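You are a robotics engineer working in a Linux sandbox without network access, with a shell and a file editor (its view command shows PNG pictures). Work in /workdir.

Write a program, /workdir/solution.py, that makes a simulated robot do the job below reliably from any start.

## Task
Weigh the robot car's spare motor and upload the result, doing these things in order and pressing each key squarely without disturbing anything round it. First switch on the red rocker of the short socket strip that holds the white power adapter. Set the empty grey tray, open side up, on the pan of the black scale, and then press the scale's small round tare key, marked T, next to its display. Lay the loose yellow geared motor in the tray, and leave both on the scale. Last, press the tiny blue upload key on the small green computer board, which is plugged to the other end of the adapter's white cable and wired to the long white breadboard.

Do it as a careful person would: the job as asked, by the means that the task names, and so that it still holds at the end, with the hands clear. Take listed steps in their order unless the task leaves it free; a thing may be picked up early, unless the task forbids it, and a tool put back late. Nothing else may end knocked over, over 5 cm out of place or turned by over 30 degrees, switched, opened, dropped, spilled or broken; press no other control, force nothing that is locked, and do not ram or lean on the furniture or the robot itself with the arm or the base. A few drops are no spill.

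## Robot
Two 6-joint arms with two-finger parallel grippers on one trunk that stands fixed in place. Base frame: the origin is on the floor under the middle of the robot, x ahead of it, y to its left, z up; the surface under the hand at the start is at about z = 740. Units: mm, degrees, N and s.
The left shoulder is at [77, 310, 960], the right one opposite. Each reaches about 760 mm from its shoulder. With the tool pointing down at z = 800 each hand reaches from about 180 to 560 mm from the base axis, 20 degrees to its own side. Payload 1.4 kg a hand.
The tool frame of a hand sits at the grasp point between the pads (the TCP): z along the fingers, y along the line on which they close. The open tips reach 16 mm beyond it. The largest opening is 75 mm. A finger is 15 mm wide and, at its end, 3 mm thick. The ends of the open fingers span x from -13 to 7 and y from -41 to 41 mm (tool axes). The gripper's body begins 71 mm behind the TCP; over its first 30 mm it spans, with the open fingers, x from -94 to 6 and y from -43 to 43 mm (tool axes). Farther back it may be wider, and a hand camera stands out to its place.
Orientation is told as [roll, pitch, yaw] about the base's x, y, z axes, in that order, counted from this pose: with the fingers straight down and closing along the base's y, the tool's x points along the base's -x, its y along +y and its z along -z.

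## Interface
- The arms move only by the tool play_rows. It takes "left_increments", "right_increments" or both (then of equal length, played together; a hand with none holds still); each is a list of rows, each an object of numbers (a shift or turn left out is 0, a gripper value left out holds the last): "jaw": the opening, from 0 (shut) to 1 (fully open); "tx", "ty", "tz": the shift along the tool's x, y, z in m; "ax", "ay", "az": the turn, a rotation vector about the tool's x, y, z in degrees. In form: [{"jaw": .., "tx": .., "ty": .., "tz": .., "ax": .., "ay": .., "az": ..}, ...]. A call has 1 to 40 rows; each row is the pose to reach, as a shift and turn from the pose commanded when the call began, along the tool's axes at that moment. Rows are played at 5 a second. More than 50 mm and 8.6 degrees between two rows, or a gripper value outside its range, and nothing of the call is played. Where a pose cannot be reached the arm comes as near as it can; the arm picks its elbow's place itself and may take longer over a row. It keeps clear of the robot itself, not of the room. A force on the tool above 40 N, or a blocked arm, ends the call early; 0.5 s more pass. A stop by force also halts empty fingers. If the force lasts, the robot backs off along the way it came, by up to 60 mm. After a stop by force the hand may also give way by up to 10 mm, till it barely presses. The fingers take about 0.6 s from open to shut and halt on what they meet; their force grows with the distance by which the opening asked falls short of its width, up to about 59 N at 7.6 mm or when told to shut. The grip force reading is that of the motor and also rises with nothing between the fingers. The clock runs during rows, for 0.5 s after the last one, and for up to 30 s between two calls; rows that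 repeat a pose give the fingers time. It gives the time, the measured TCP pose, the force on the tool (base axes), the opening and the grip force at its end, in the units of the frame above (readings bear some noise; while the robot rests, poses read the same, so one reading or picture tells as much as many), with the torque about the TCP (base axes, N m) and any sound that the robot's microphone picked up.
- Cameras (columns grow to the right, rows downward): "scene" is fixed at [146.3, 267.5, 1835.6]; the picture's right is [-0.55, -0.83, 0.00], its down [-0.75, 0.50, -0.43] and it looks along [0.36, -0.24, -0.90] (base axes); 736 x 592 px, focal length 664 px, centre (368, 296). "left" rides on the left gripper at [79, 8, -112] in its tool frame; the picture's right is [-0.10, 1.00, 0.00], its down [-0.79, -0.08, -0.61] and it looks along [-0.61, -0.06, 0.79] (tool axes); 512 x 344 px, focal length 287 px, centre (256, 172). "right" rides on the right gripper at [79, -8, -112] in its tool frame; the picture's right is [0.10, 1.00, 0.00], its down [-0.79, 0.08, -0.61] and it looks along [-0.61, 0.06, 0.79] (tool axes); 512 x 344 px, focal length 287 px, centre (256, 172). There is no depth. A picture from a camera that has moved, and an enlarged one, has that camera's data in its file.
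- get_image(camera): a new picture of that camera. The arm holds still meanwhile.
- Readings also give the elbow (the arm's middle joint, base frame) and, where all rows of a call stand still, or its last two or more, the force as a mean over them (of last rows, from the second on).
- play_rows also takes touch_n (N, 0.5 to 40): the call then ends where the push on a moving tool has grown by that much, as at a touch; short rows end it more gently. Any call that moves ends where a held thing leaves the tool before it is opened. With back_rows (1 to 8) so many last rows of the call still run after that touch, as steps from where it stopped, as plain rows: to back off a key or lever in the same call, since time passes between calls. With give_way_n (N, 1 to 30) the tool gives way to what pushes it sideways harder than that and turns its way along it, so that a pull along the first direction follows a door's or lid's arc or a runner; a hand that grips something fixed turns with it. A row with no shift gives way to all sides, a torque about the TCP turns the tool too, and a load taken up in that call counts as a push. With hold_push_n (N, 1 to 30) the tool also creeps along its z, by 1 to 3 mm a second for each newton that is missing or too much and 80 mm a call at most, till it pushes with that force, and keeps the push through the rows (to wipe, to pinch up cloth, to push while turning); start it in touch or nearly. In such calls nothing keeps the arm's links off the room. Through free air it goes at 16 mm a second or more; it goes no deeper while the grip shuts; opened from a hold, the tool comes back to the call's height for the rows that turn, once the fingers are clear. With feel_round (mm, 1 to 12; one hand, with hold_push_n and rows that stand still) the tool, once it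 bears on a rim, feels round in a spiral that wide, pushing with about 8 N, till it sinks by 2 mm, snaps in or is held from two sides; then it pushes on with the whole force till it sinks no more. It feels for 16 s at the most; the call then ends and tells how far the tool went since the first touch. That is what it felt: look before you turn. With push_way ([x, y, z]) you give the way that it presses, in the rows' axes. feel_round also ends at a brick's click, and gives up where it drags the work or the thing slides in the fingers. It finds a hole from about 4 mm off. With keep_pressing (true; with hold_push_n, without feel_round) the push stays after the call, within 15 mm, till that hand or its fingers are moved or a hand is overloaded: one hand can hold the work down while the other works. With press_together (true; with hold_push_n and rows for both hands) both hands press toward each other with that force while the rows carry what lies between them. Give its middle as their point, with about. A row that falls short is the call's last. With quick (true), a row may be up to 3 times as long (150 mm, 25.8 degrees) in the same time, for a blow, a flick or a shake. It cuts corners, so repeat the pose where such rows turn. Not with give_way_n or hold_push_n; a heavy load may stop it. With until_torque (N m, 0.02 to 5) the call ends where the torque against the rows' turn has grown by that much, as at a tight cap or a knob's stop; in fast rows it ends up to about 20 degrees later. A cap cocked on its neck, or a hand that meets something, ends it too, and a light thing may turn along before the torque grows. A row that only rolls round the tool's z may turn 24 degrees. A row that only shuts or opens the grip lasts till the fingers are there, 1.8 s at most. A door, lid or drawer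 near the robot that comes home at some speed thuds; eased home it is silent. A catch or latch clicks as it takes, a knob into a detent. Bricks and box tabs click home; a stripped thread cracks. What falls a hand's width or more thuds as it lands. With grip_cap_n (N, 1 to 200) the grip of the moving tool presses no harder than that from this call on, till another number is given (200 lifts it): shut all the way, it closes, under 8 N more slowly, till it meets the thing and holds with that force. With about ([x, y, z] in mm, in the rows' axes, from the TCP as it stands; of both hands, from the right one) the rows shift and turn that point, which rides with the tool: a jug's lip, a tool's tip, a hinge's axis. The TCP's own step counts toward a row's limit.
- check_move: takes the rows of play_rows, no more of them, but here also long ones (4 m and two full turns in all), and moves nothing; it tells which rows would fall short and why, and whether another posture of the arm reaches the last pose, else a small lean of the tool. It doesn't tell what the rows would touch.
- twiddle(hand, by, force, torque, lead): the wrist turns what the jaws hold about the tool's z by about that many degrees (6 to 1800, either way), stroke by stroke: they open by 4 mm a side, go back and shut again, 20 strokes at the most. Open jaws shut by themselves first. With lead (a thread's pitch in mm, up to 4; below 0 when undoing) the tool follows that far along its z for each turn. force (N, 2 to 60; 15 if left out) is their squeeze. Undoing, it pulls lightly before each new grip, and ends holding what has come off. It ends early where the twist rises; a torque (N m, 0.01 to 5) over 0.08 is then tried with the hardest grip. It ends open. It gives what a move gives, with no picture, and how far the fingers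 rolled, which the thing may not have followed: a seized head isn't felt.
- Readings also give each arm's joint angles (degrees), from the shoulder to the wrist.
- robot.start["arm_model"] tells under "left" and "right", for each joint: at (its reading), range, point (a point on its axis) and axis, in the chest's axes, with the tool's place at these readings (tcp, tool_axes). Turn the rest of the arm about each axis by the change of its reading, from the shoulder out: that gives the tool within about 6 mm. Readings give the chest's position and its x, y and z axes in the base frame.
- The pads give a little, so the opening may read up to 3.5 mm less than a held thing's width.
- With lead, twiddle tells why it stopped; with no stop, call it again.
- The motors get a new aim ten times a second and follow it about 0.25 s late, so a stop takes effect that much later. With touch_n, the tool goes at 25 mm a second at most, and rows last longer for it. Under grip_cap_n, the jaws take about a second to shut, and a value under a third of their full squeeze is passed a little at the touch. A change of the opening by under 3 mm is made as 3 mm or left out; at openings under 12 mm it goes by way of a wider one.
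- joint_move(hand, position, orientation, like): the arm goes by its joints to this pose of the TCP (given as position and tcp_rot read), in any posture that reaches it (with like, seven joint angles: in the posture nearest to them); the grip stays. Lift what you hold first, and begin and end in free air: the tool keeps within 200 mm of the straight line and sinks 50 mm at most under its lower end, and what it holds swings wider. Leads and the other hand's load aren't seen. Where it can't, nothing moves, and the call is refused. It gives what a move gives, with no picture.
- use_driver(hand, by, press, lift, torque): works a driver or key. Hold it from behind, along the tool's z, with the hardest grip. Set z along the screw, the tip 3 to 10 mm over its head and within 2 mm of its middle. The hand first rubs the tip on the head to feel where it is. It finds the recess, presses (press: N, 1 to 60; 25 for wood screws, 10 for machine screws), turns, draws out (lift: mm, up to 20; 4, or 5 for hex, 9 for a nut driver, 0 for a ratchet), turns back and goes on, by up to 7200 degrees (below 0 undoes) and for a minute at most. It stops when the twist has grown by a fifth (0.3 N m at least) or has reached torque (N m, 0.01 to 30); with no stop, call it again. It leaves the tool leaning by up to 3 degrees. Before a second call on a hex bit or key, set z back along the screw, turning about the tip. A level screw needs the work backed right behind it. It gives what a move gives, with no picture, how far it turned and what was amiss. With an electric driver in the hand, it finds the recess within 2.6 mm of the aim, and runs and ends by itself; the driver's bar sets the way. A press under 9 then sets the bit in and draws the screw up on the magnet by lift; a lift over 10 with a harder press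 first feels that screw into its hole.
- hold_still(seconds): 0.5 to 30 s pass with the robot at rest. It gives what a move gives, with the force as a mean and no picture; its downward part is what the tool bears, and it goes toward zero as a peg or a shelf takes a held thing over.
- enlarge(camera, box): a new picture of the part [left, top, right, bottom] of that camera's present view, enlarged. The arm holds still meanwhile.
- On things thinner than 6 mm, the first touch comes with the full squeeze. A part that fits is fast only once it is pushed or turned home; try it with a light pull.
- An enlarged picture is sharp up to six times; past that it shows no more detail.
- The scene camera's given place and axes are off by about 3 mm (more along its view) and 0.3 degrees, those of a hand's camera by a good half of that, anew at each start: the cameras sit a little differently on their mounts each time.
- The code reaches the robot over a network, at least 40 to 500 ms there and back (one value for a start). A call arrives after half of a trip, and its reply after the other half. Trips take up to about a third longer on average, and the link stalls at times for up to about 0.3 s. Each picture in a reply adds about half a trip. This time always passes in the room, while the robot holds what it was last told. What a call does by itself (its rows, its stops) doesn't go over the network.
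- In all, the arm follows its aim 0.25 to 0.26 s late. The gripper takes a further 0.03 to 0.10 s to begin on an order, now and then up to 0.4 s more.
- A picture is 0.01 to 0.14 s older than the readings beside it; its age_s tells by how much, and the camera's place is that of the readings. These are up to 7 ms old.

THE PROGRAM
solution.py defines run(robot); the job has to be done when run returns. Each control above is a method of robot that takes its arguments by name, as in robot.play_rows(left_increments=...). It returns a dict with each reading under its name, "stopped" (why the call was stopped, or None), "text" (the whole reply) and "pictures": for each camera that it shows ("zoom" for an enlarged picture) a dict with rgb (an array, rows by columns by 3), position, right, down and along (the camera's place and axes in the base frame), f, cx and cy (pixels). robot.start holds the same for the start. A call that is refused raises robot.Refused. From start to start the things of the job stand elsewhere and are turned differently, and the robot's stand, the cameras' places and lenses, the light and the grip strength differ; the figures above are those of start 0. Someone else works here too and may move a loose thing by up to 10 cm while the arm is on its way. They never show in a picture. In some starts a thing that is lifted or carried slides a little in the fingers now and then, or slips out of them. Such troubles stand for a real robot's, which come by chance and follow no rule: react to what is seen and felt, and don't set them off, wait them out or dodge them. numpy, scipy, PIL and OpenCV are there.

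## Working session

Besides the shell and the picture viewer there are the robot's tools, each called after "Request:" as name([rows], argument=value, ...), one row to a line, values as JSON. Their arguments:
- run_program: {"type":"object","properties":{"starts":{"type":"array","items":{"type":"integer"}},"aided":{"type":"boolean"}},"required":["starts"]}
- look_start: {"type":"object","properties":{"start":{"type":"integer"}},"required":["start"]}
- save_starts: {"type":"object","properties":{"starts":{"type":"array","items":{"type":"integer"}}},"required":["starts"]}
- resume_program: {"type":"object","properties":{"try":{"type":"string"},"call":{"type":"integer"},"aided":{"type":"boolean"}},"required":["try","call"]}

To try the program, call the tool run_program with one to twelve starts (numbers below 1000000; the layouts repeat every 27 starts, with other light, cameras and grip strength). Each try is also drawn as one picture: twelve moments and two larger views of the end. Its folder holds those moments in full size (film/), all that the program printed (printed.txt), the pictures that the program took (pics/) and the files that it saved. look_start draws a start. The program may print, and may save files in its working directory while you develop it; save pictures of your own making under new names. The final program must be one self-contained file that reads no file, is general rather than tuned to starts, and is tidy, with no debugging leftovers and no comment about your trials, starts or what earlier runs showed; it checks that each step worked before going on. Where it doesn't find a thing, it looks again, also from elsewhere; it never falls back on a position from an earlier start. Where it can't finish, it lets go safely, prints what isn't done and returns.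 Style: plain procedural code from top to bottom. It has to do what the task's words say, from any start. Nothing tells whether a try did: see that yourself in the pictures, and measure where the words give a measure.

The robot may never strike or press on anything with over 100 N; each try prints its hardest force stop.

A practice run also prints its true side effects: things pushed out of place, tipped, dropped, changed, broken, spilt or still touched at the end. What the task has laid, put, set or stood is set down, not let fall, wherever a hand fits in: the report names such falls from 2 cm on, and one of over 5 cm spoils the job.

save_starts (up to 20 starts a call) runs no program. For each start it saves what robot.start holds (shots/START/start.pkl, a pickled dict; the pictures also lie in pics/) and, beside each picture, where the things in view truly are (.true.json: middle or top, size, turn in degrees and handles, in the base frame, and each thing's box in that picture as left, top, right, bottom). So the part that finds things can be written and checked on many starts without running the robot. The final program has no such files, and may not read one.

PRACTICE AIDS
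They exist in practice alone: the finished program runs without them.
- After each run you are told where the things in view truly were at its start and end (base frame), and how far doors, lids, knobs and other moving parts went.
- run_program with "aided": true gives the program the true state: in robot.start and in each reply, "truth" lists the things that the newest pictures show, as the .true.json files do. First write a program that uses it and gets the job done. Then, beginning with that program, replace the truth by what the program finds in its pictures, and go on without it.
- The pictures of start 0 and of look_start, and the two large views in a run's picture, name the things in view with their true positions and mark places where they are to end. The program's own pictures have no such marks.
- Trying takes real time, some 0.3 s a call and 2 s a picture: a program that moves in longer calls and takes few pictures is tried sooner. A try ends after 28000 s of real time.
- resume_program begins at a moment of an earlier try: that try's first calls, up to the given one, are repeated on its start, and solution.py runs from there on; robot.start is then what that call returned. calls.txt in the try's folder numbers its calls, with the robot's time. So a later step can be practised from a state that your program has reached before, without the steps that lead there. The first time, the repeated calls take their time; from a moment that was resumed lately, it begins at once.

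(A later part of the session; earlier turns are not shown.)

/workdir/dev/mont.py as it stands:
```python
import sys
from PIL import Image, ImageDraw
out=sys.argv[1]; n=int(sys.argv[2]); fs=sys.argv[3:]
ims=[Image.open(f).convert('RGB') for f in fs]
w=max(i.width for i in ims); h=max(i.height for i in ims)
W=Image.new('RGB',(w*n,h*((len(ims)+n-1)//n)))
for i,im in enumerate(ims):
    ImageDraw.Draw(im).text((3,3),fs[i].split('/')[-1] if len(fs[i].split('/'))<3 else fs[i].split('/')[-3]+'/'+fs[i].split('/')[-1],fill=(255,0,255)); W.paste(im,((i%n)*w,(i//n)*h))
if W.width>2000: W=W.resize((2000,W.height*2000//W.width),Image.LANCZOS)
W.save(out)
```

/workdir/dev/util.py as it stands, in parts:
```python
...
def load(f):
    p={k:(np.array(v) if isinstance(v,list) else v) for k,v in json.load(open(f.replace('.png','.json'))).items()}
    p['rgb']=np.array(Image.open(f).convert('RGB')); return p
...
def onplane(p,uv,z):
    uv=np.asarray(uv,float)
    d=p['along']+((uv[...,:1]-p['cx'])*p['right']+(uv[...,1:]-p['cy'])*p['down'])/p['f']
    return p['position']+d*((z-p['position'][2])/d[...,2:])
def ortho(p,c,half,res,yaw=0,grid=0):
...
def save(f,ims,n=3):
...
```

View /workdir/dev/a.png

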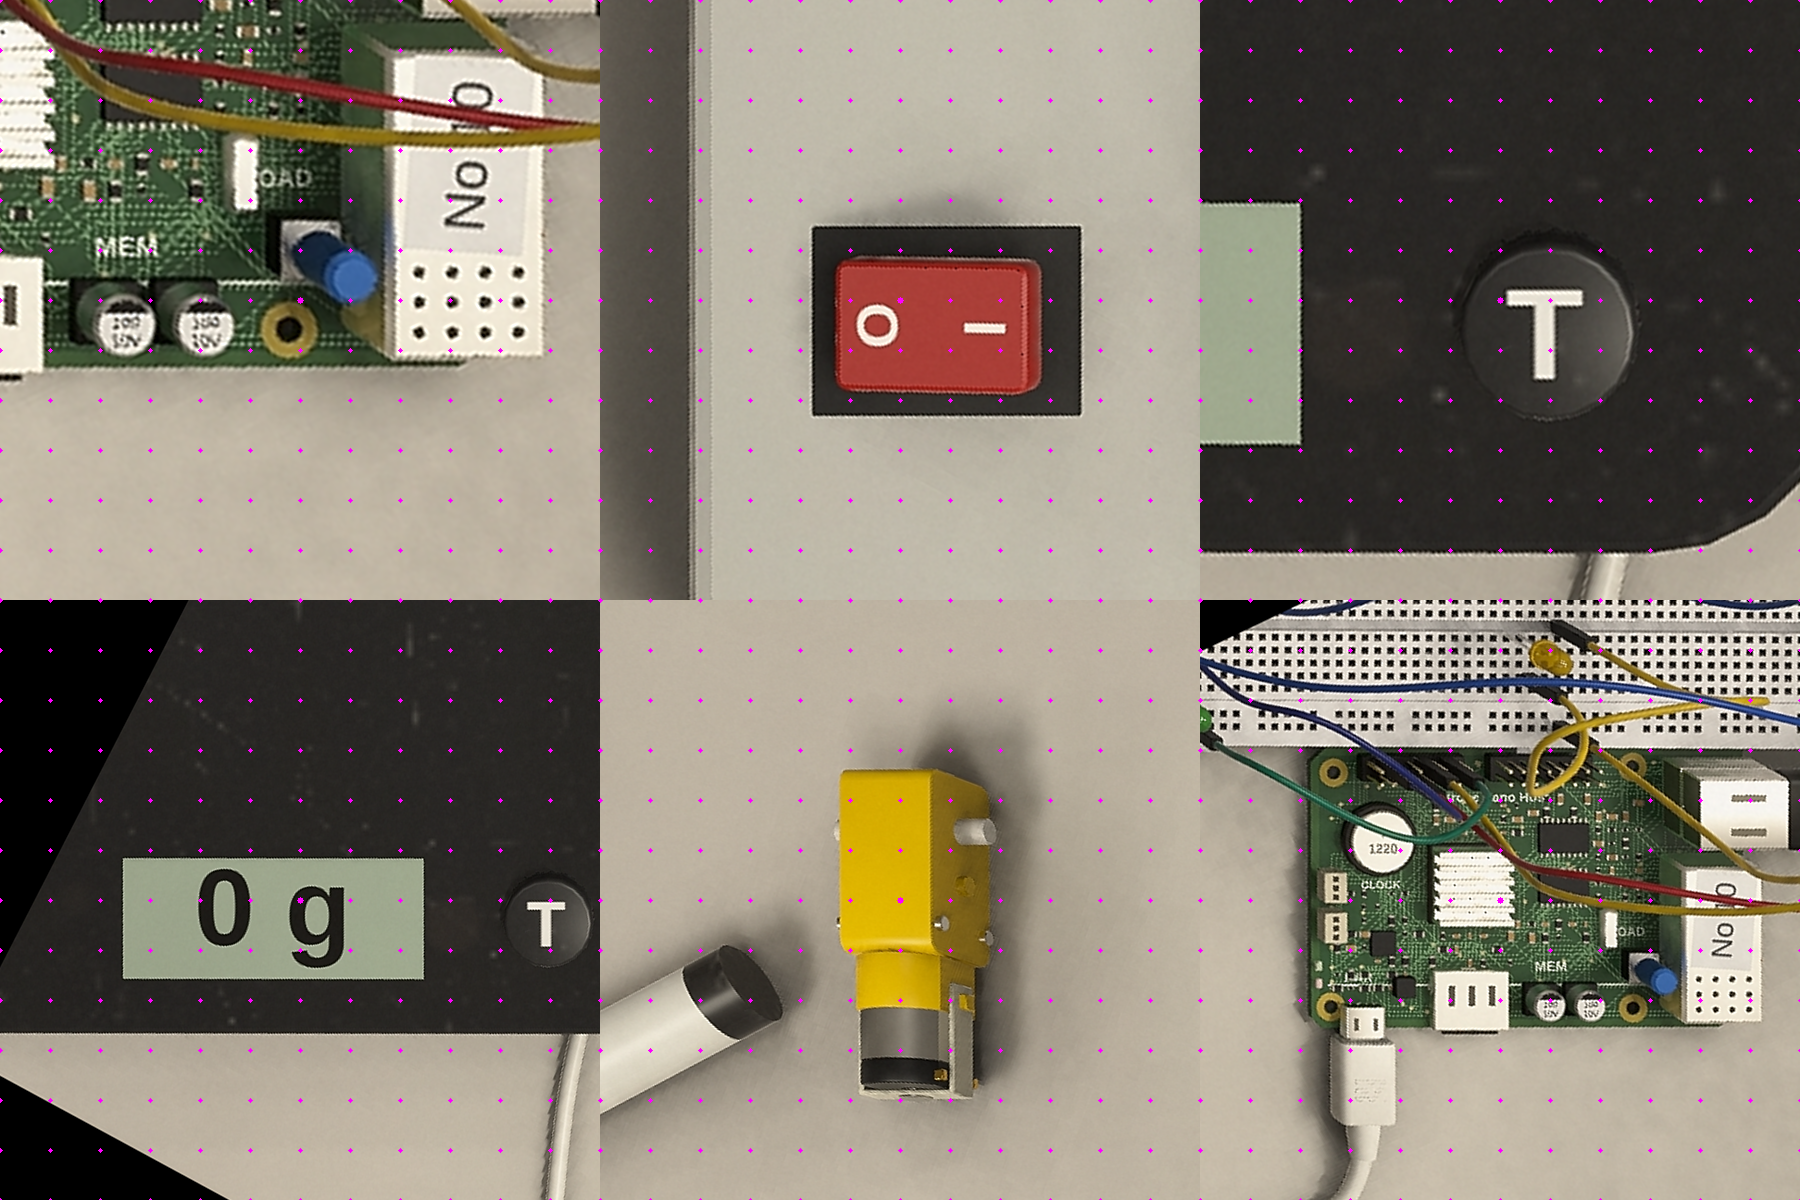

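```bash
cd /workdir; cat > dev/lib0.py <<'E'
import numpy as np, json, time, pickle, cv2
from scipy.spatial.transform import Rotation as Rot
np.set_printoptions(precision=2,suppress=True,linewidth=200)
DOWN=np.diag([-1.,1,-1]); UP=np.array([0,0,1.])
J=[0,1,3,4,5,6]
def turn(axis,deg):
    a=np.asarray(axis,float); return Rot.from_rotvec(a/np.linalg.norm(a)*np.radians(deg)).as_matrix()
def to_rpy(R): return [float(v) for v in Rot.from_matrix(R@DOWN).as_euler('xyz',degrees=True)]
def rpy(r): return Rot.from_euler('xyz',r,degrees=True).as_matrix()@DOWN
def proj(p,X):
    d=np.asarray(X,float)-p['position']; z=d@p['along']
    return np.stack([p['cx']+p['f']*(d@p['right'])/z, p['cy']+p['f']*(d@p['down'])/z],-1)
S={'cmd':{}}
def fk(hand,q):
    m=S['model'][hand]; R=np.eye(3); t=S['chest'].copy(); P=[];A=[]
    for i,a in zip(J,q):
        ax=np.array(m['axis'][i]); p=np.array(m['point'][i])
        P.append(R@p+t); A.append(R@ax)
        Q=turn(ax,a-m['at'][i]); t=R@(p-Q@p)+t; R=R@Q
    return R@np.array(m['tcp'])+t, R@np.array(m['tool_axes']).T, np.array(P), np.array(A)
def ik(hand,p,R,q):
    q=np.array(q,float); lo,hi=np.array(S['model'][hand]['range'])[J].T
    for _ in range(60):
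        a,B,P,A=fk(hand,q)
        e=np.r_[p-a,200*Rot.from_matrix(R@B.T).as_rotvec()]
        if np.linalg.norm(e)<.01: return q
        M=np.c_[np.cross(A,a-P),200*A].T
        d=np.degrees(np.linalg.solve(M.T@M+np.eye(6)*4,M.T@e))
        q=np.clip(q+d*min(1,15/np.abs(d).max()),lo,hi); q[2]=max(q[2],16)
    return None
def pose(hand): r=S['r']; return np.array(r[hand+'_position']),rpy(r[hand+'_tcp_rot'])
def joints(hand): return np.array(S['r'][hand+'_joint angles'])[J]
def init(robot):
    S['robot']=robot; S['r']=robot.start; S['model']=robot.start['arm_model']; S['chest']=np.array([0,0,960.])
def jump(hand,p,R):
    S['r']=S['robot'].joint_move(hand=hand,position=[float(v) for v in p],orientation=to_rpy(R)); S['cmd'][hand]=(np.array(p,float),R)
def move(hand,p,R=None,jaw=None,step=30,rest=0,**kw):
    p0,R0=S['cmd'][hand]; R=R0 if R is None else R; p=np.array(p,float)
    w=Rot.from_matrix(R0.T@R).as_rotvec(); d=R0.T@(p-p0)
    n=int(max(1,np.ceil(np.linalg.norm(d)/step),np.ceil(np.degrees(np.linalg.norm(w))/7)))
    rows=[]
    for k in list(range(1,n+1))+[n]*rest:
        row=dict(zip(('tx','ty','tz','ax','ay','az'),map(float,np.r_[d/1000,np.degrees(w)]*k/n)))
        if jaw is not None: row['jaw']=jaw
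        rows.append(row)
    S['r']=S['robot'].play_rows(**{hand+'_increments':rows},**kw); S['cmd'][hand]=(p,R)
    return S['r']
def lean(head,tilt,yaw):
    return turn([-np.sin(np.radians(head)),np.cos(np.radians(head)),0],-tilt)@turn(UP,yaw)@DOWN
def zoom(cam,uv,half):
    W,H=(736,592) if cam=='scene' else (512,344); hx=half*W/H
    u=np.clip(uv[0],hx,W-hx); v=np.clip(uv[1],half,H-half)
    r=S['robot'].enlarge(camera=cam,box=[int(round(u-hx)),int(round(v-half)),int(round(u+hx)),int(round(v+half))]); S['z']=r
    return r['pictures']['zoom']
def image(cam):
    r=S['robot'].get_image(camera=cam); S['z']=r; return r['pictures'][cam]
def truth(r=None): return {t['name']:t for t in (r or S['robot'].start)['truth']}
def extra(r): return [l for l in r['text'].split('\n') if not l.startswith(('left','right','chest','time'))]
E
cat > dev/e1.py <<'E'
def run(robot):
    init(robot); T=truth(); sc=robot.start['pictures']['scene']
    tare=np.array(T['kitchen scale tare button']['centre']); key=tare+[107,-163,-1]; sw=np.array(T['short socket rail switch']['centre'])
    jump('right',[270,-450,1015],DOWN); move('right',[270,-450,1015],jaw=0)
    image('scene')
    zoom('scene',proj(sc,key),45); zoom('scene',proj(sc,sw),45); zoom('scene',proj(sc,tare+[-20,0,0]),45)
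    h='right'; log=[]
    head=np.degrees(np.arctan2(key[1]+300,key[0]-60)); tilt=30 if key[0]<730 else 43
    for roll in (90,-90):
        R=lean(head,tilt,head+roll)
        jump(h,key+[-60,0,170],R)
        for hh in (70,45,30):
            move(h,key+[0,0,hh]-R[:,2]*16,R)
            p=image(h); log.append((roll,hh,pose(h),joints(h)))
            zoom(h,proj(p,key),45)
        zoom('scene',proj(sc,key),45)
        move(h,key+[-60,0,170],R)
    R=lean(0,20,90); spot=np.array([tare[0]+20,tare[1]-240,740.])
    jump(h,spot+[0,0,120],R); move(h,spot+[0,0,40],R)
    L=[]
    for dz in list(range(30,-10,-5))+list(range(-10,-61,-10))+[-40,-20,0,20,40]:
        p=spot+[min(dz,0)*.4,0,dz+15]
        r=move(h,p,R,rest=2,step=10)
        qc=ik(h,p,R,joints(h)); a,B,P,A=fk(h,joints(h))
        F=np.array(r[h+'_force']); Tq=np.array(r[h+'_torque'])
        tau=np.cross(A,a-P)@F/1000+A@Tq
        print(dz,pose(h)[0]+pose(h)[1][:,2]*16-spot,qc-joints(h),F,Tq,tau,r['stopped'],extra(r))
    move(h,spot+[0,0,120],R)
    pickle.dump(log,open('log.pkl','wb'))
E
cat dev/lib0.py dev/e1.py > solution.py
```

```text
(no output)
```

Request:
run_program(starts=[0,6,8], aided=true)

```text
start 0: the program ran to its end; ended at 51 s after 52 calls; force stops 0; side effects: none; picture: runs/006_start0/film.png
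truly, at the start (base frame, mm): short socket rail switch middle [619.0, 235.0, 784.0], turned to -12.0 degrees (shut -12.0, open 12.0); grey recycling tray middle [258.0, 19.0, 751.0], turned 112.0 degrees; kitchen scale pan top [540.0, -52.0, 758.0], turned 0.0 degrees; kitchen scale tare button middle [595.0, -156.0, 759.0], slid to -0.0 (shut 0.0, open 2.0); geared motor middle [371.0, -171.0, 751.0], turned -18.0 degrees; grey recycling tray floor top [258.0, 19.0, 742.0], turned 112.0 degrees; marker pen middle [430.0, -340.0, 749.0], turned -70.0 degrees; kitchen scale middle [540.0, -70.0, 749.0], turned 0.0 degrees; pen pot middle [570.0, 140.0, 789.0], turned -90.0 degrees
truly, at the end (base frame, mm): short socket rail switch middle [619.0, 235.0, 784.0], turned to -12.0 degrees (shut -12.0, open 12.0); grey recycling tray middle [258.0, 19.0, 751.0], turned 112.0 degrees; kitchen scale pan top [540.0, -52.0, 758.0], turned 0.0 degrees; kitchen scale tare button middle [595.0, -156.0, 759.0], slid to -0.0 (shut 0.0, open 2.0); geared motor middle [371.0, -171.0, 751.0], turned -18.0 degrees; grey recycling tray floor top [258.0, 19.0, 742.0], turned 112.0 degrees; upload button middle [702.0, -319.0, 751.0], slid to -0.0 (shut 0.0, open 1.0); distance sensor middle [693.0, -449.0, 792.0], turned -92.0 degrees; wireless module middle [722.0, -454.0, 792.0], turned -92.0 degrees; computer power plug middle [651.0, -288.0, 744.0], turned -54.0 degrees; jumper wire middle [759.0, -444.0, 836.0]; propped car motor driver middle [757.0, -465.0, 819.0], turned -85.0 degrees; jumper wire middle [741.0, -302.0, 800.0]; jumper wire middle [721.0, -273.0, 810.0]; single-board computer middle [701.0, -293.0, 750.0], turned -54.0 degrees; jumper wire middle [773.0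, -408.0, 801.0]
truly, parts that move: short socket rail switch turns from -12 (shut) to 12 (open) degrees: -12 at the start, -12 to -12 on the way, -12 at the end; kitchen scale tare button slides from 0 (shut) to 2 (open) mm: -0 at the start, -0 to -0 on the way, -0 at the end; upload button slides from 0 (shut) to 1 (open) mm: -0 at the start, -0 to -0 on the way, -0 at the end
 0.   1.4] [-0.01 -0.01  0.  ] [-0.12 -0.57 -0.09  0.13  0.1   0.02] None []
20 [ 8.13 -1.75 27.42] [ 0.14  0.57  0.47 -0.44 -0.04 -0.11] [ 2.4 -1.  -0.2] [0.01 0.07 0.03] [-0.29 -0.26 -0.66 -0.47  0.07 -0.12] None []
15 [ 8.68 -1.85 24.54] [ 0.14  0.89  0.27 -0.36 -0.04 -0.01] [ 0.4 -0.5  1.9] [ 0.01  0.04 -0.01] [-0.25 -1.08 -0.72 -0.23  0.14 -0.03] None []
10 [ 8.58 -1.75 19.54] [ 0.14  0.93  0.25 -0.38 -0.04 -0.01] [ 0.5 -0.5  2.5] [-0.01  0.09  0.01] [-0.22 -1.38 -0.89 -0.26  0.17 -0.07] None []
5 [ 7.7  -1.82 11.41] [ 0.14  0.59  0.29 -0.38 -0.04 -0.01] [ 0.1 -0.8  2.6] [-0.02  0.04 -0.02] [-0.46 -1.41 -0.85 -0.23  0.25 -0.03] None []
0 [ 8.58 -1.85  8.04] [ 0.14  0.76  0.22 -0.17 -0.04 -0.01] [ 1.2 -0.6  2.1] [0.02 0.03 0.01] [-0.21 -1.36 -1.05 -0.44  0.12 -0.08] None []
-5 [ 8.71 -1.95  6.45] [ 0.11  0.78  0.94 -0.82 -0.05 -0.03] [-1.  -0.6  2.9] [0.06 0.11 0.  ] [-0.43 -1.28 -0.5   0.06  0.19  0.02] None []
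-10 [ 8.69 -2.22  6.18] [ 0.09  1.12  1.23 -1.05 -0.36 -0.05] [3.6 0.2 5.3] [0.04 0.11 0.02] [ 0.49 -3.48 -2.76 -1.17  0.01 -0.24] None []
-20 [ 7.94 -4.1   5.15] [-0.06  1.89  1.69 -1.67 -0.98 -0.1 ] [1.6 0.1 7.6] [ 0.02  0.14 -0.02] [ 0.19 -4.31 -2.81 -0.92  0.22 -0.17] None []
-30 [ 8.17 -4.21  4.7 ] [-0.21  2.65  2.3  -2.54 -1.29 -0.15] [ 1.1  1.1 10.3] [0.04 0.19 0.05] [ 0.77 -5.61 -3.42 -1.01  0.14 -0.25] None []
-40 [ 7.77 -4.29  3.89] [-0.26  3.7   2.37 -2.86 -1.51 -0.19] [-0.8  0.5 13.7] [0.14 0.25 0.04] [ 0.24 -7.01 -3.83 -0.9   0.35 -0.19] None []
-50 [ 7.75 -4.45  3.27] [-0.31  4.74  2.5  -3.23 -1.73 -0.24] [-2.7  1.2 17.1] [0.19 0.32 0.08] [ 0.48 -8.39 -4.18 -0.78  0.39 -0.2 ] None []
-60 [ 7.53 -4.53  2.8 ] [-0.46  6.06  1.81 -2.86 -1.95 -0.29] [-6.5  2.9 20.5] [0.28 0.27 0.06] [ 1.02 -9.46 -3.95 -0.4   0.3  -0.07] None []
-40 [ 7.58 -4.    4.23] [-0.36  4.6  -0.03 -0.16 -1.91 -0.19] [-11.5   3.   13.5] [0.03 0.03 0.01] [ 0.53 -4.93 -0.25  1.2   0.41  0.22] None []
-20 [ 7.94 -4.09  5.29] [-0.26  2.19  0.79 -0.67 -1.68 -0.1 ] [-7.   2.   5.8] [ 0.    0.01 -0.01] [ 0.41 -1.71  0.58  1.04  0.13  0.2 ] None []
0 [ 9.39 -0.29 11.68] [-0.16  1.36 -0.38  0.33 -0.64 -0.01] [-8.1  0.7  2. ] [-0.1  -0.03 -0.01] [-0.4   0.44  2.    1.59  0.3   0.27] None []
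20 [-0.64  1.29 10.05] [-0.26 -0.53 -0.93  0.36 -0.54 -0.11] [ 1.7  0.5 -1.5] [-0.08  0.03  0.02] [ 0.46  0.51 -0.06 -0.23 -0.12 -0.09] None []
40 [-0.14  1.22 30.65] [-0.26 -0.5  -0.8   0.3  -0.54 -0.11] [-1.6  0.1 -2.8] [-0.03 -0.08 -0.02] [-0.12  1.7   1.32  0.51 -0.05  0.12] None []

start 6: the program ran to its end; ended at 46 s after 52 calls; force stops 0; side effects: none; picture: runs/006_start6/film.png
truly, at the start (base frame, mm): short socket rail switch middle [619.0, 285.0, 784.0], turned to -12.0 degrees (shut -12.0, open 12.0); grey recycling tray middle [256.0, 76.0, 751.0], turned 78.0 degrees; kitchen scale pan top [540.0, -2.0, 758.0], turned 0.0 degrees; kitchen scale tare button middle [595.0, -106.0, 759.0], slid to -0.0 (shut 0.0, open 2.0); geared motor middle [492.0, -166.0, 751.0], turned 87.0 degrees; grey recycling tray floor top [256.0, 76.0, 742.0], turned 78.0 degrees; marker pen middle [430.0, -290.0, 749.0], turned -70.0 degrees; kitchen scale middle [540.0, -20.0, 749.0], turned 0.0 degrees; pliers middle [427.0, -470.0, 748.0], turned -98.0 degrees
truly, at the end (base frame, mm): short socket rail switch middle [619.0, 285.0, 784.0], turned to -12.0 degrees (shut -12.0, open 12.0); grey recycling tray middle [256.0, 76.0, 751.0], turned 78.0 degrees; kitchen scale pan top [540.0, -2.0, 758.0], turned 0.0 degrees; kitchen scale tare button middle [595.0, -106.0, 759.0], slid to -0.0 (shut 0.0, open 2.0); geared motor middle [492.0, -166.0, 751.0], turned 87.0 degrees; grey recycling tray floor top [256.0, 76.0, 742.0], turned 78.0 degrees; upload button middle [702.0, -269.0, 751.0], slid to -0.0 (shut 0.0, open 1.0); distance sensor middle [693.0, -399.0, 792.0], turned -92.0 degrees; wireless module middle [722.0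, -404.0, 792.0], turned -92.0 degrees; jumper wire middle [759.0, -394.0, 836.0]; computer power plug middle [651.0, -238.0, 744.0], turned -54.0 degrees; jumper wire middle [741.0, -252.0, 800.0]; jumper wire middle [721.0, -223.0, 810.0]; jumper wire middle [773.0, -358.0, 801.0]; battery middle [770.0, -382.0, 801.0], turned -92.0 degrees; jumper wire middle [774.0, -357.0, 796.0]
truly, parts that move: short socket rail switch turns from -12 (shut) to 12 (open) degrees: -12 at the start, -12 to -12 on the way, -12 at the end; kitchen scale tare button slides from 0 (shut) to 2 (open) mm: -0 at the start, -0 to -0 on the way, -0 at the end; upload button slides from 0 (shut) to 1 (open) mm: -0 at the start, -0 to -0 on the way, -0 at the end
0.33 -1.03 -0.47 -0.   -0.06  0.04] None []
20 [ 6.88 -1.51 26.5 ] [ 0.16  0.56  0.34 -0.6   0.02 -0.22] [-2.2  0.2  1.9] [-0.01  0.05 -0.03] [-0.02 -0.58  0.16  0.39  0.1   0.09] None []
15 [ 8.13 -1.3  22.42] [ 0.16  0.6   0.43 -0.52  0.02 -0.22] [0.  0.  1.9] [0.01 0.08 0.01] [ 0.01 -0.94 -0.52 -0.08  0.07 -0.04] None []
10 [ 8.33 -1.11 17.42] [ 0.16  0.64  0.4  -0.34  0.02 -0.22] [-0.2 -0.6  1.8] [ 0.01  0.04 -0.01] [-0.35 -0.89 -0.46 -0.07  0.17 -0.01] None []
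5 [ 6.88 -1.1  12.1 ] [ 0.16  0.7   0.25 -0.55  0.02 -0.22] [-2.1  0.7  2.3] [ 0.02  0.01 -0.01] [ 0.28 -0.82 -0.01  0.29 -0.    0.07] None []
0 [ 7.48 -0.8   7.2 ] [ 0.06  0.68  0.37 -0.64  0.02 -0.22] [ 0.3 -0.7  0.8] [0.03 0.05 0.01] [-0.37 -0.44 -0.3  -0.09  0.11 -0.02] None []
-5 [ 6.1  -1.1   3.11] [ 0.16  0.71  0.48 -0.58  0.02 -0.22] [-2.4 -0.2  2.5] [-0.01  0.05 -0.05] [-0.28 -0.81  0.09  0.38  0.2   0.1 ] None []
-10 [ 4.96 -1.   -1.17] [ 0.16  0.76  0.56 -0.61  0.02 -0.22] [0.6 0.6 2.7] [ 0.01  0.05 -0.02] [ 0.34 -1.52 -0.99 -0.31 -0.   -0.04] None []
-20 [ 2.08 -1.1  -9.56] [ 0.06  0.95  0.59 -0.63  0.02 -0.22] [0.4 0.  2.6] [ 0.05  0.07 -0.01] [ 0.01 -1.4  -0.86 -0.24  0.06 -0.03] None []
-30 [  1.71  -1.62 -10.31] [-0.14  1.63  1.27 -1.5  -0.88 -0.23] [-0.2  0.7  6.3] [ 0.1  -0.07  0.07] [ 0.45 -3.37 -1.92 -0.58  0.04 -0.12] None []
-40 [  1.46  -2.65 -10.54] [-0.15  2.5   1.83 -2.32 -1.28 -0.23] [-1.1  0.7  9.9] [ 0.09 -0.08  0.09] [ 0.42 -5.1  -2.72 -0.72  0.22 -0.17] None []
-50 [  1.32  -2.69 -11.43] [-0.35  3.65  1.55 -2.3  -1.88 -0.23] [-4.   1.6 12.7] [ 0.14 -0.16  0.15] [ 0.84 -6.03 -2.63 -0.46  0.2  -0.13] None []
-60 [  1.25  -2.82 -11.87] [-0.45  4.59  1.95 -3.13 -2.38 -0.23] [-6.5  1.9 16.7] [ 0.16 -0.19  0.14] [ 0.87 -7.64 -2.99 -0.35  0.39 -0.09] None []
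-40 [  1.67  -2.74 -11.15] [-0.45  2.8   0.53 -0.62 -2.08 -0.23] [-10.6   1.8   8.6] [-0.02 -0.14  0.  ] [ 0.49 -2.41  0.98  1.4   0.31  0.28] None []
-20 [ 2.69  0.7  -9.72] [-0.24  0.95  0.09  0.17 -0.48 -0.22] [-6.3  1.6  2.7] [-0.08 -0.13 -0.04] [ 0.56 -0.21  1.25  1.05  0.04  0.22] None []
0 [ 4.95  0.43 -0.04] [-0.14 -0.03 -0.03 -0.04 -0.28 -0.22] [-4.4 -0.5  0.8] [-0.05 -0.04 -0.02] [-0.5   0.44  1.21  0.89  0.24  0.17] None []
20 [-0.92  0.33  7.53] [-0.14 -1.04 -0.56  0.1  -0.28 -0.22] [ 0.1  0.9 -3.1] [-0.03 -0.02 -0.05] [ 0.45  1.6   0.89  0.19 -0.24  0.08] None []
40 [ 1.76  0.33 28.85] [-0.14 -1.22  0.08 -0.05 -0.28 -0.22] [-0.3  0.6 -1.6] [-0.06 -0.04 -0.01] [ 0.31  0.86  0.56  0.15 -0.1   0.03] None []

start 8: the program ran to its end; ended at 60 s after 52 calls; force stops 0; side effects: none; picture: runs/006_start8/film.png
truly, at the start (base frame, mm): short socket rail switch middle [619.0, 235.0, 784.0], turned to -12.0 degrees (shut -12.0, open 12.0); grey recycling tray middle [331.0, 38.0, 751.0], turned 31.0 degrees; kitchen scale pan top [540.0, -52.0, 758.0], turned 0.0 degrees; kitchen scale tare button middle [595.0, -156.0, 759.0], slid to -0.0 (shut 0.0, open 2.0); geared motor middle [311.0, -321.0, 751.0], turned -57.0 degrees; grey recycling tray floor top [331.0, 38.0, 742.0], turned 31.0 degrees; marker pen middle [430.0, -340.0, 749.0], turned -70.0 degrees; kitchen scale middle [540.0, -70.0, 749.0], turned 0.0 degrees; pliers middle [427.0, -520.0, 748.0], turned -98.0 degrees
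truly, at the end (base frame, mm): short socket rail switch middle [619.0, 235.0, 784.0], turned to -12.0 degrees (shut -12.0, open 12.0); grey recycling tray middle [331.0, 38.0, 751.0], turned 31.0 degrees; kitchen scale pan top [540.0, -52.0, 758.0], turned 0.0 degrees; kitchen scale tare button middle [595.0, -156.0, 759.0], slid to -0.0 (shut 0.0, open 2.0); geared motor middle [311.0, -321.0, 751.0], turned -57.0 degrees; grey recycling tray floor top [331.0, 38.0, 742.0], turned 31.0 degrees; upload button middle [702.0, -319.0, 751.0], slid to -0.0 (shut 0.0, open 1.0); distance sensor middle [693.0, -449.0, 792.0], turned -92.0 degrees; wireless module middle [722.0, -454.0, 792.0], turned -92.0 degrees; jumper wire middle [729.0, -477.0, 827.0]; computer power plug middle [651.0, -288.0, 744.0], turned -54.0 degrees; jumper wire middle [759.0, -444.0, 836.0]; propped car motor driver middle [757.0, -465.0, 819.0], turned -85.0 degrees; jumper wire middle [739.0, -494.0, 809.0]; jumper wire middle [741.0, -302.0, 800.0]; jumper wire middle [773.0, -408.0, 801.0]
truly, parts that move: short socket rail switch turns from -12 (shut) to 12 (open) degrees: -12 at the start, -12 to -12 on the way, -12 at the end; kitchen scale tare button slides from 0 (shut) to 2 (open) mm: -0 at the start, -0 to -0 on the way, -0 at the end; upload button slides from 0 (shut) to 1 (open) mm: -0 at the start, -0 to -0 on the way, -0 at the end
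.3 1.5] [0.05 0.   0.03] [ 0.24 -0.89 -0.63 -0.23 -0.07 -0.05] None []
20 [ 7.48  0.07 28.54] [-0.05  0.93 -0.08 -0.05 -0.04 -0.4 ] [0.  0.7 1.9] [ 0.01  0.03 -0.02] [ 0.37 -0.99 -0.56 -0.12 -0.05 -0.01] None []
15 [ 7.13  0.1  22.72] [-0.05  0.85  0.02 -0.27 -0.04 -0.4 ] [-1.6  0.1  1.1] [0.05 0.06 0.03] [-0.07 -0.24  0.23  0.33  0.02  0.04] None []
10 [ 8.16  0.2  18.33] [-0.05  0.79  0.2  -0.39 -0.04 -0.4 ] [-2.3  0.1  1.6] [ 0.03  0.02 -0.02] [-0.18 -0.42  0.26  0.4   0.09  0.1 ] None []
5 [ 7.05  0.91 11.09] [-0.15  0.55  0.34 -0.59 -0.04 -0.4 ] [-2.8  0.   1.4] [ 0.02  0.09 -0.01] [-0.28 -0.13  0.57  0.6   0.13  0.11] None []
0 [7.68 0.7  7.1 ] [-0.05  0.62  0.47 -0.68 -0.04 -0.4 ] [-3.3  0.3  2.6] [ 0.02  0.06 -0.01] [-0.16 -0.7   0.34  0.58  0.13  0.11] None []
-5 [ 7.68 -0.13  6.6 ] [-0.08  0.64  1.5  -1.63 -0.05 -0.42] [2.4 0.  3.4] [ 0.08  0.08 -0.02] [ 0.21 -2.24 -1.78 -0.75 -0.01 -0.1 ] None []
-10 [ 7.53 -0.32  6.36] [-0.2   1.18  1.28 -1.46 -0.46 -0.44] [ 3.7 -0.1  5.3] [0.07 0.07 0.01] [ 0.31 -3.54 -2.84 -1.23  0.03 -0.22] None []
-20 [ 7.04 -1.39  5.65] [-0.25  2.15  1.34 -1.58 -0.97 -0.49] [1.1 0.9 8.5] [0.06 0.1  0.03] [ 0.64 -4.71 -2.94 -0.91  0.08 -0.19] None []
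-30 [ 7.09 -1.26  5.01] [-0.4   3.11  1.65 -2.15 -1.19 -0.44] [-1.6  1.1 10.2] [ 0.08  0.11 -0.02] [ 0.44 -5.08 -2.56 -0.49  0.2  -0.06] None []
-40 [ 6.65 -1.44  4.28] [-0.55  3.96  2.02 -2.87 -1.51 -0.48] [ 0.6  1.5 13.8] [ 0.13  0.24 -0.01] [ 0.88 -7.32 -4.3  -1.2   0.18 -0.21] None []
-50 [ 6.53 -1.5   3.86] [-0.6   5.    2.06 -3.15 -1.62 -0.53] [-3.2  2.7 17.1] [0.13 0.21 0.  ] [ 1.19 -8.35 -4.06 -0.75  0.23 -0.13] None []
-60 [ 6.18 -1.83  3.12] [-0.65  6.02  2.37 -3.97 -1.74 -0.58] [-4.3  3.2 20.3] [0.17 0.3  0.04] [ 1.4  -9.75 -4.6  -0.77  0.27 -0.17] None []
-40 [ 6.48 -1.5   4.43] [-0.55  4.36  0.92 -1.67 -1.61 -0.48] [-12.1   3.6  12.9] [ 0.    0.04 -0.06] [ 0.76 -4.45  0.18  1.47  0.34  0.32] None []
-20 [ 6.84 -1.46  5.65] [-0.35  2.25  1.04 -1.28 -1.27 -0.39] [-8.6  2.1  6.7] [ 0.    0.01 -0.07] [ 0.26 -1.88  0.84  1.33  0.22  0.31] None []
0 [ 8.19 -1.86 12.48] [ 0.05  1.62 -0.63  0.32 -0.44 -0.1 ] [-8.9  0.6  3.2] [-0.08 -0.05 -0.09] [-0.63 -0.09  1.86  1.64  0.4   0.37] None []
20 [ 0.41 -0.98 12.97] [ 0.05 -0.47 -0.48  0.05 -0.34 -0.1 ] [-2.9  1.1 -1. ] [-0.04 -0.02 -0.06] [ 0.26  1.09  1.28  0.74 -0.08  0.18] None []
40 [ 0.03 -0.77 29.04] [ 0.05 -1.04 -0.35 -0.01 -0.34 -0.1 ] [-0.1  0.4 -2. ] [-0.05 -0.03 -0.04] [ 0.17  1.06  0.64  0.16 -0.08  0.05] None []
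```

```bash
cd /workdir; ls runs/006_start0/pics/*.png | xargs -n1 basename | tr '\n' ' '; python3 dev/mont.py dev/a.png 4 $(ls runs/006_start0/pics/*_{right,zoom}.png | sort | grep -v 000_ | sed -n '4,9p;11,16p')
```

```text
000_left.png 000_right.png 000_scene.png 003_scene.png 004_zoom.png 005_zoom.png 006_zoom.png 009_right.png 010_zoom.png 012_right.png 014_zoom.png 016_right.png 017_zoom.png 018_zoom.png 023_right.png 024_zoom.png 026_right.png 027_zoom.png 029_right.png 030_zoom.png 031_zoom.png 
```

View /workdir/dev/a.png

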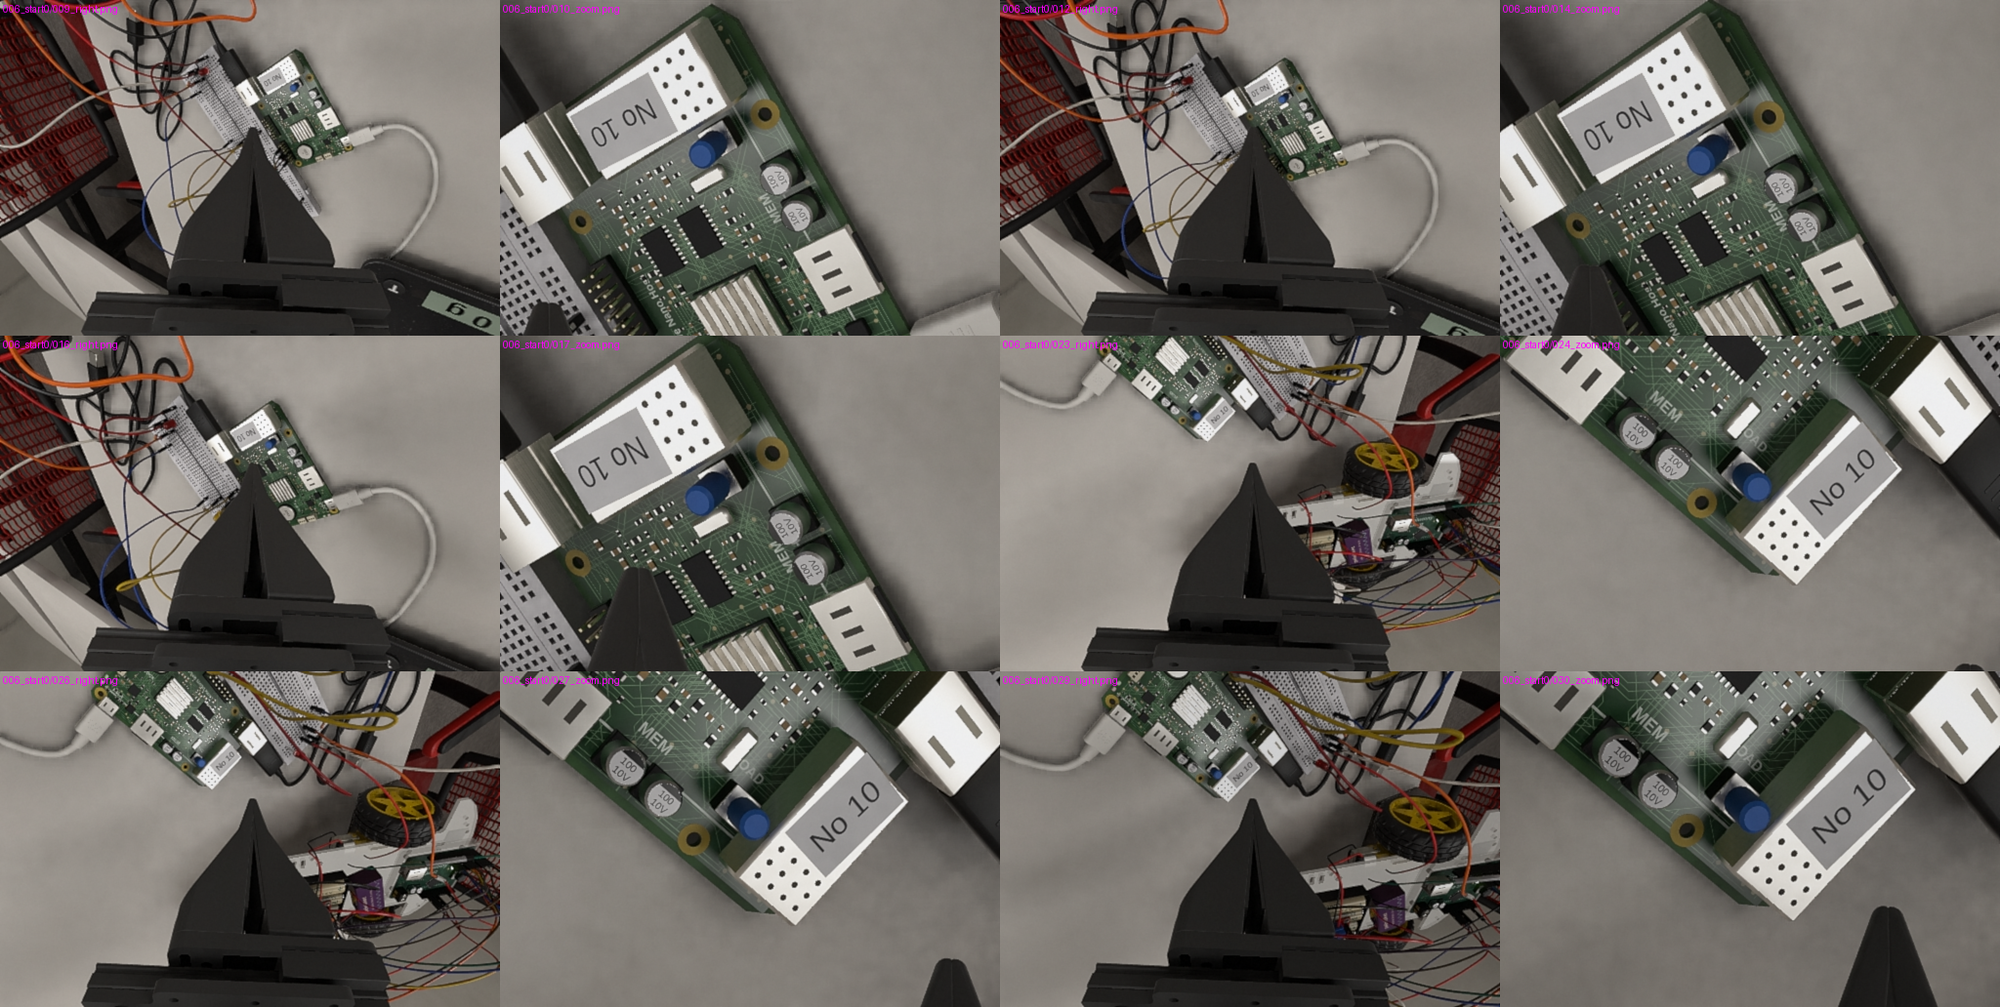

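```bash
cd /workdir/dev; cat > t4.py <<'E'
from util import *
import glob
ims=[]
for d,f,dy in (('006_start0','004',0),('006_start6','004',50),('006_start8','004',0),('003_start4','001',0)):
    fs=sorted(glob.glob(f'../runs/{d}/pics/*zoom.png'))
    p=load(fs[0]); c=np.array([701,-293+dy,744.])
    v=p['position']-c; yaw=np.radians(-54); t=np.array([np.cos(yaw)*v[0]+np.sin(yaw)*v[1],-np.sin(yaw)*v[0]+np.cos(yaw)*v[1]])/v[2]
    print(d,t,p['f']/np.linalg.norm(v))
    ims.append(ortho(p,c,50,.1,-54,10))
save('a.png',ims,2)
E
python3 t4.py
```

```text
006_start0 [-0.71408804 -0.10929653] 3.238352981435319
006_start6 [-0.10986973 -0.0992889 ] 3.542191288985356
006_start8 [-0.22413762  0.23630692] 3.999999723771854
003_start4 [-0.4827289   0.32957099] 3.125344993799422
```

View /workdir/dev/a.png

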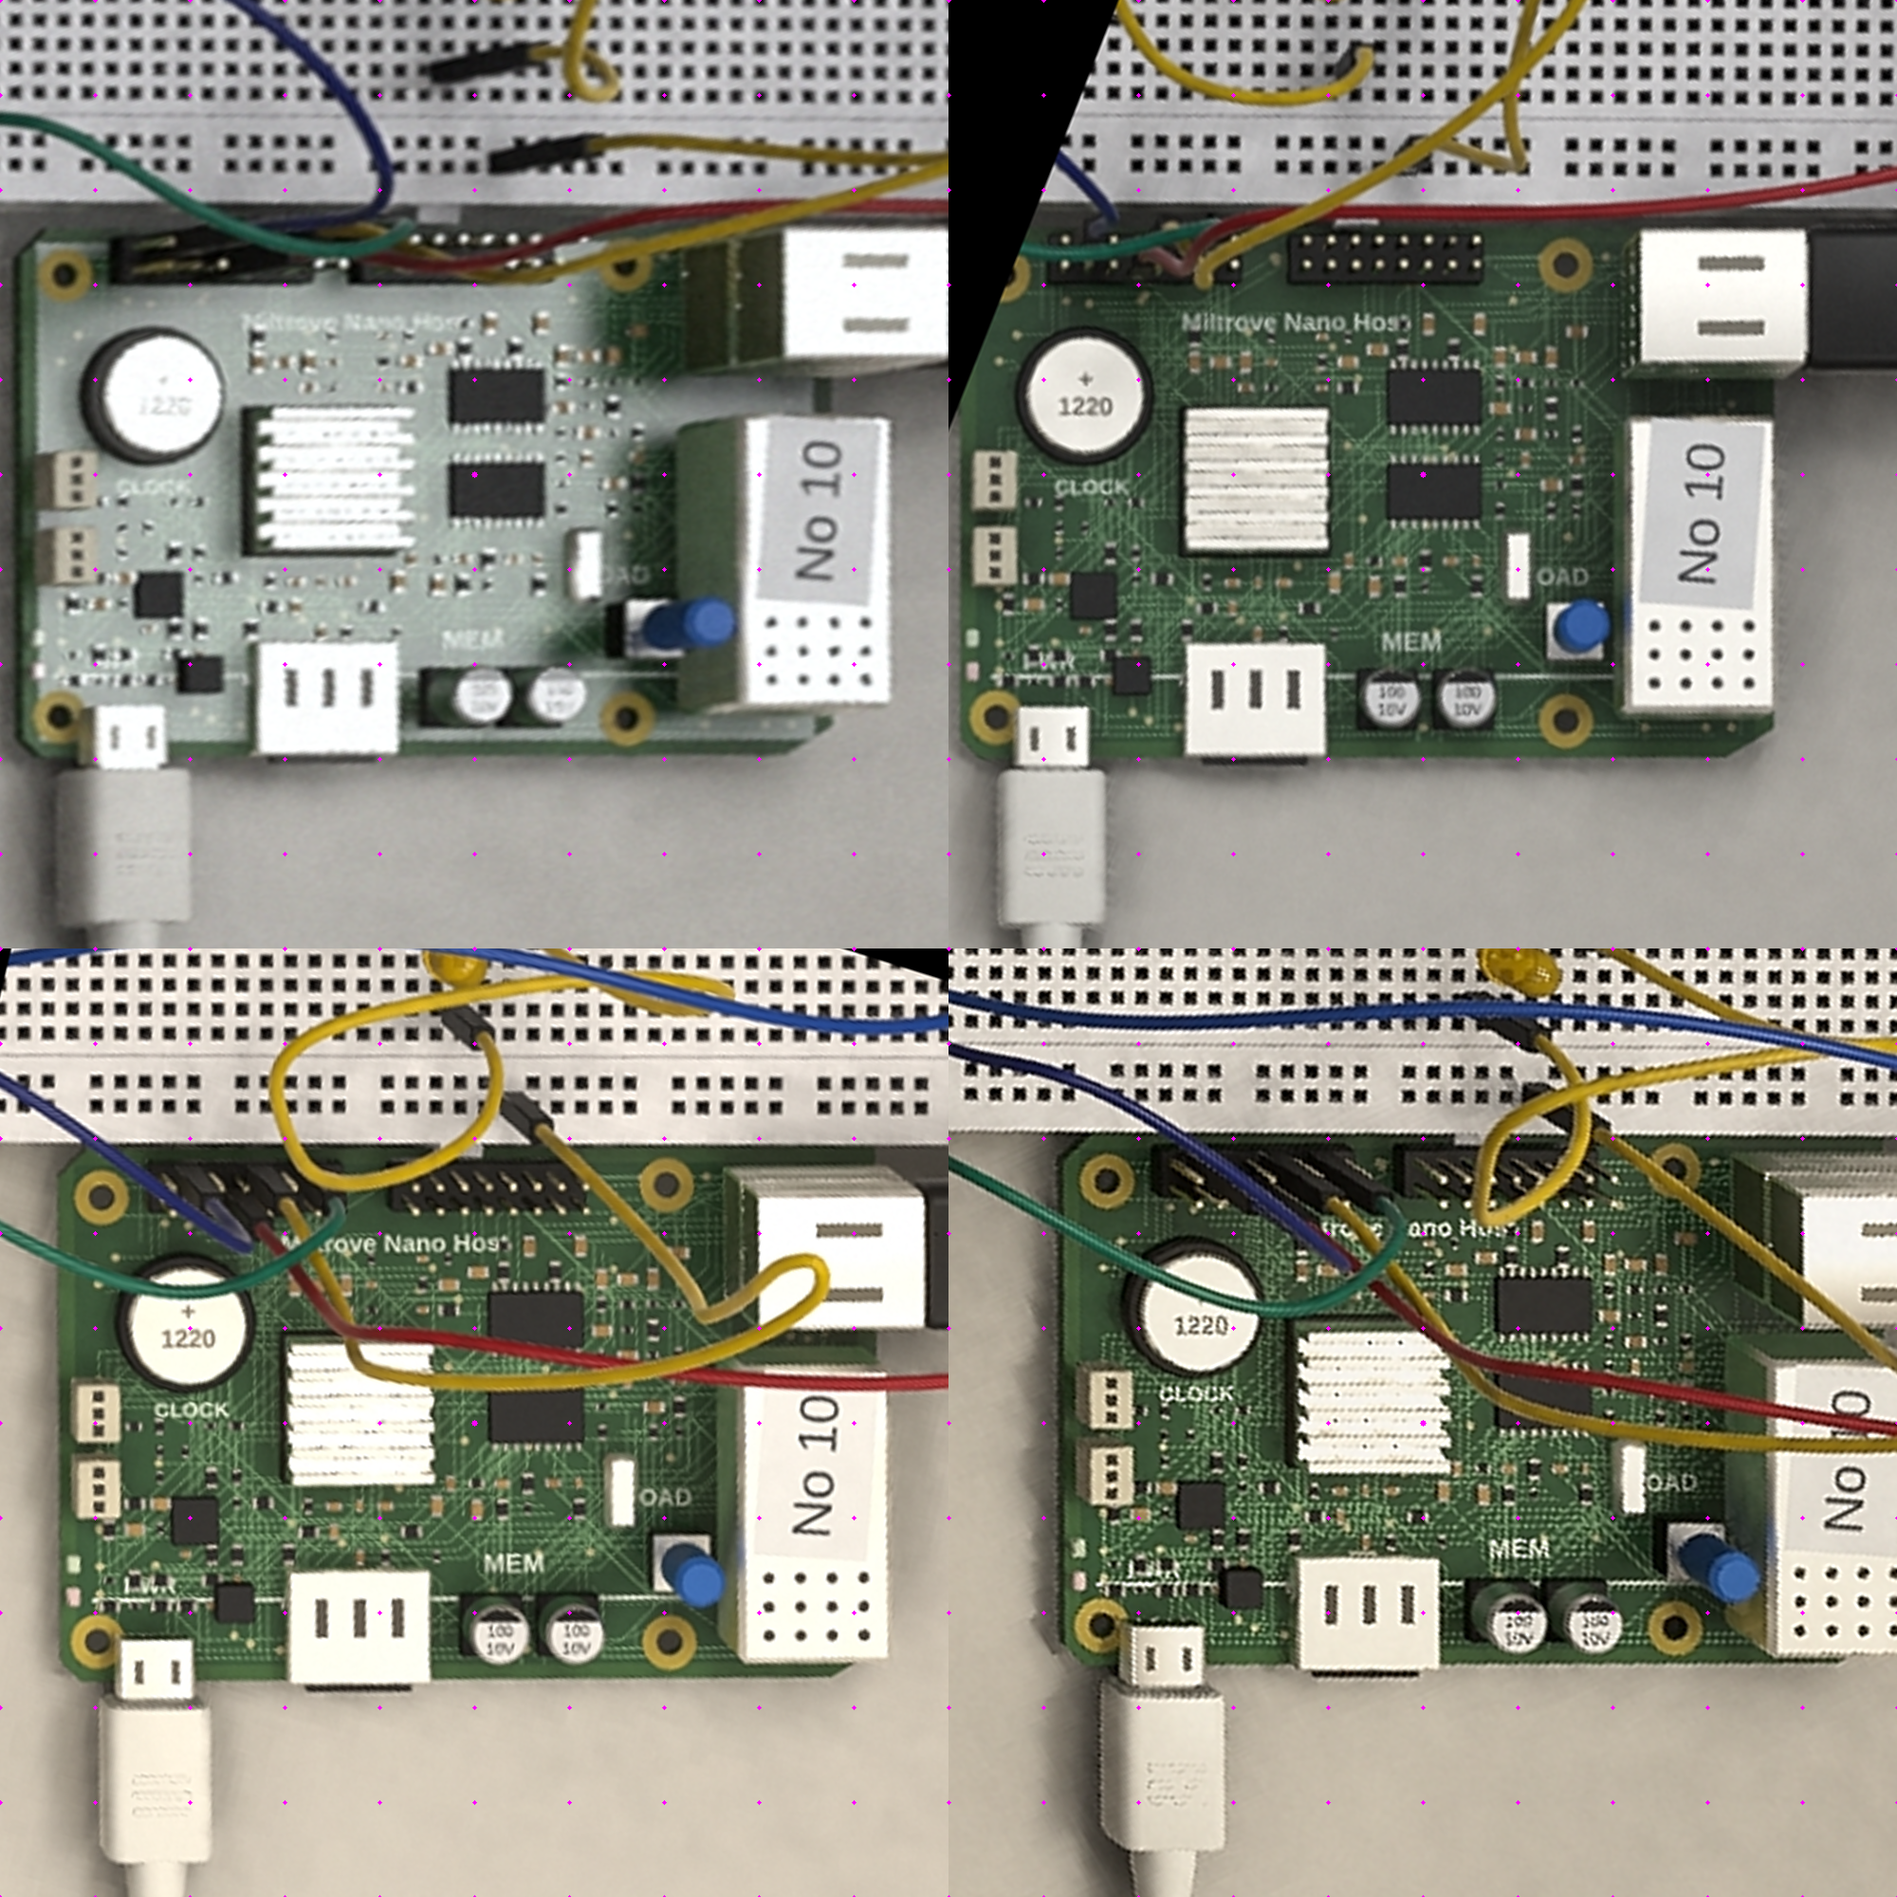

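```bash
cd /workdir/dev; cat > t5.py <<'E'
from util import *
import pickle
ims=[]
for n in (0,11,8,9,13,29):
    p=pickle.load(open(f'../shots/{n}/start.pkl','rb'))['pictures']['scene']
    ims.append(ortho(p,[450,-50,740],500,1.6,0,100))
save('a.png',ims,3)
# platform top edge by triangulation
def ray(n,uv):
    p=pickle.load(open(f'../shots/{n}/start.pkl','rb'))['pictures']['scene']
    return [onplane(p,uv,z).round() for z in (740,780,800,820,840)]
print(ray(11,[2033-1472,637-592])); print(ray(8,[2205-1472,178])); print(ray(6,[262,68])); print(ray(9,[108,1068-592]))
E
python3 t5.py
```

```text
[array([106., 482., 740.]), array([125., 464., 780.]), array([135., 456., 800.]), array([144., 447., 820.]), array([154., 438., 840.])]
[array([ 37., 476., 740.]), array([ 64., 460., 780.]), array([ 77., 453., 800.]), array([ 91., 445., 820.]), array([104., 437., 840.])]
[array([135., 483., 740.]), array([150., 457., 780.]), array([157., 445., 800.]), array([165., 432., 820.]), array([172., 419., 840.])]
[array([162., 491., 740.]), array([163., 475., 780.]), array([163., 467., 800.]), array([163., 460., 820.]), array([163., 452., 840.])]
```

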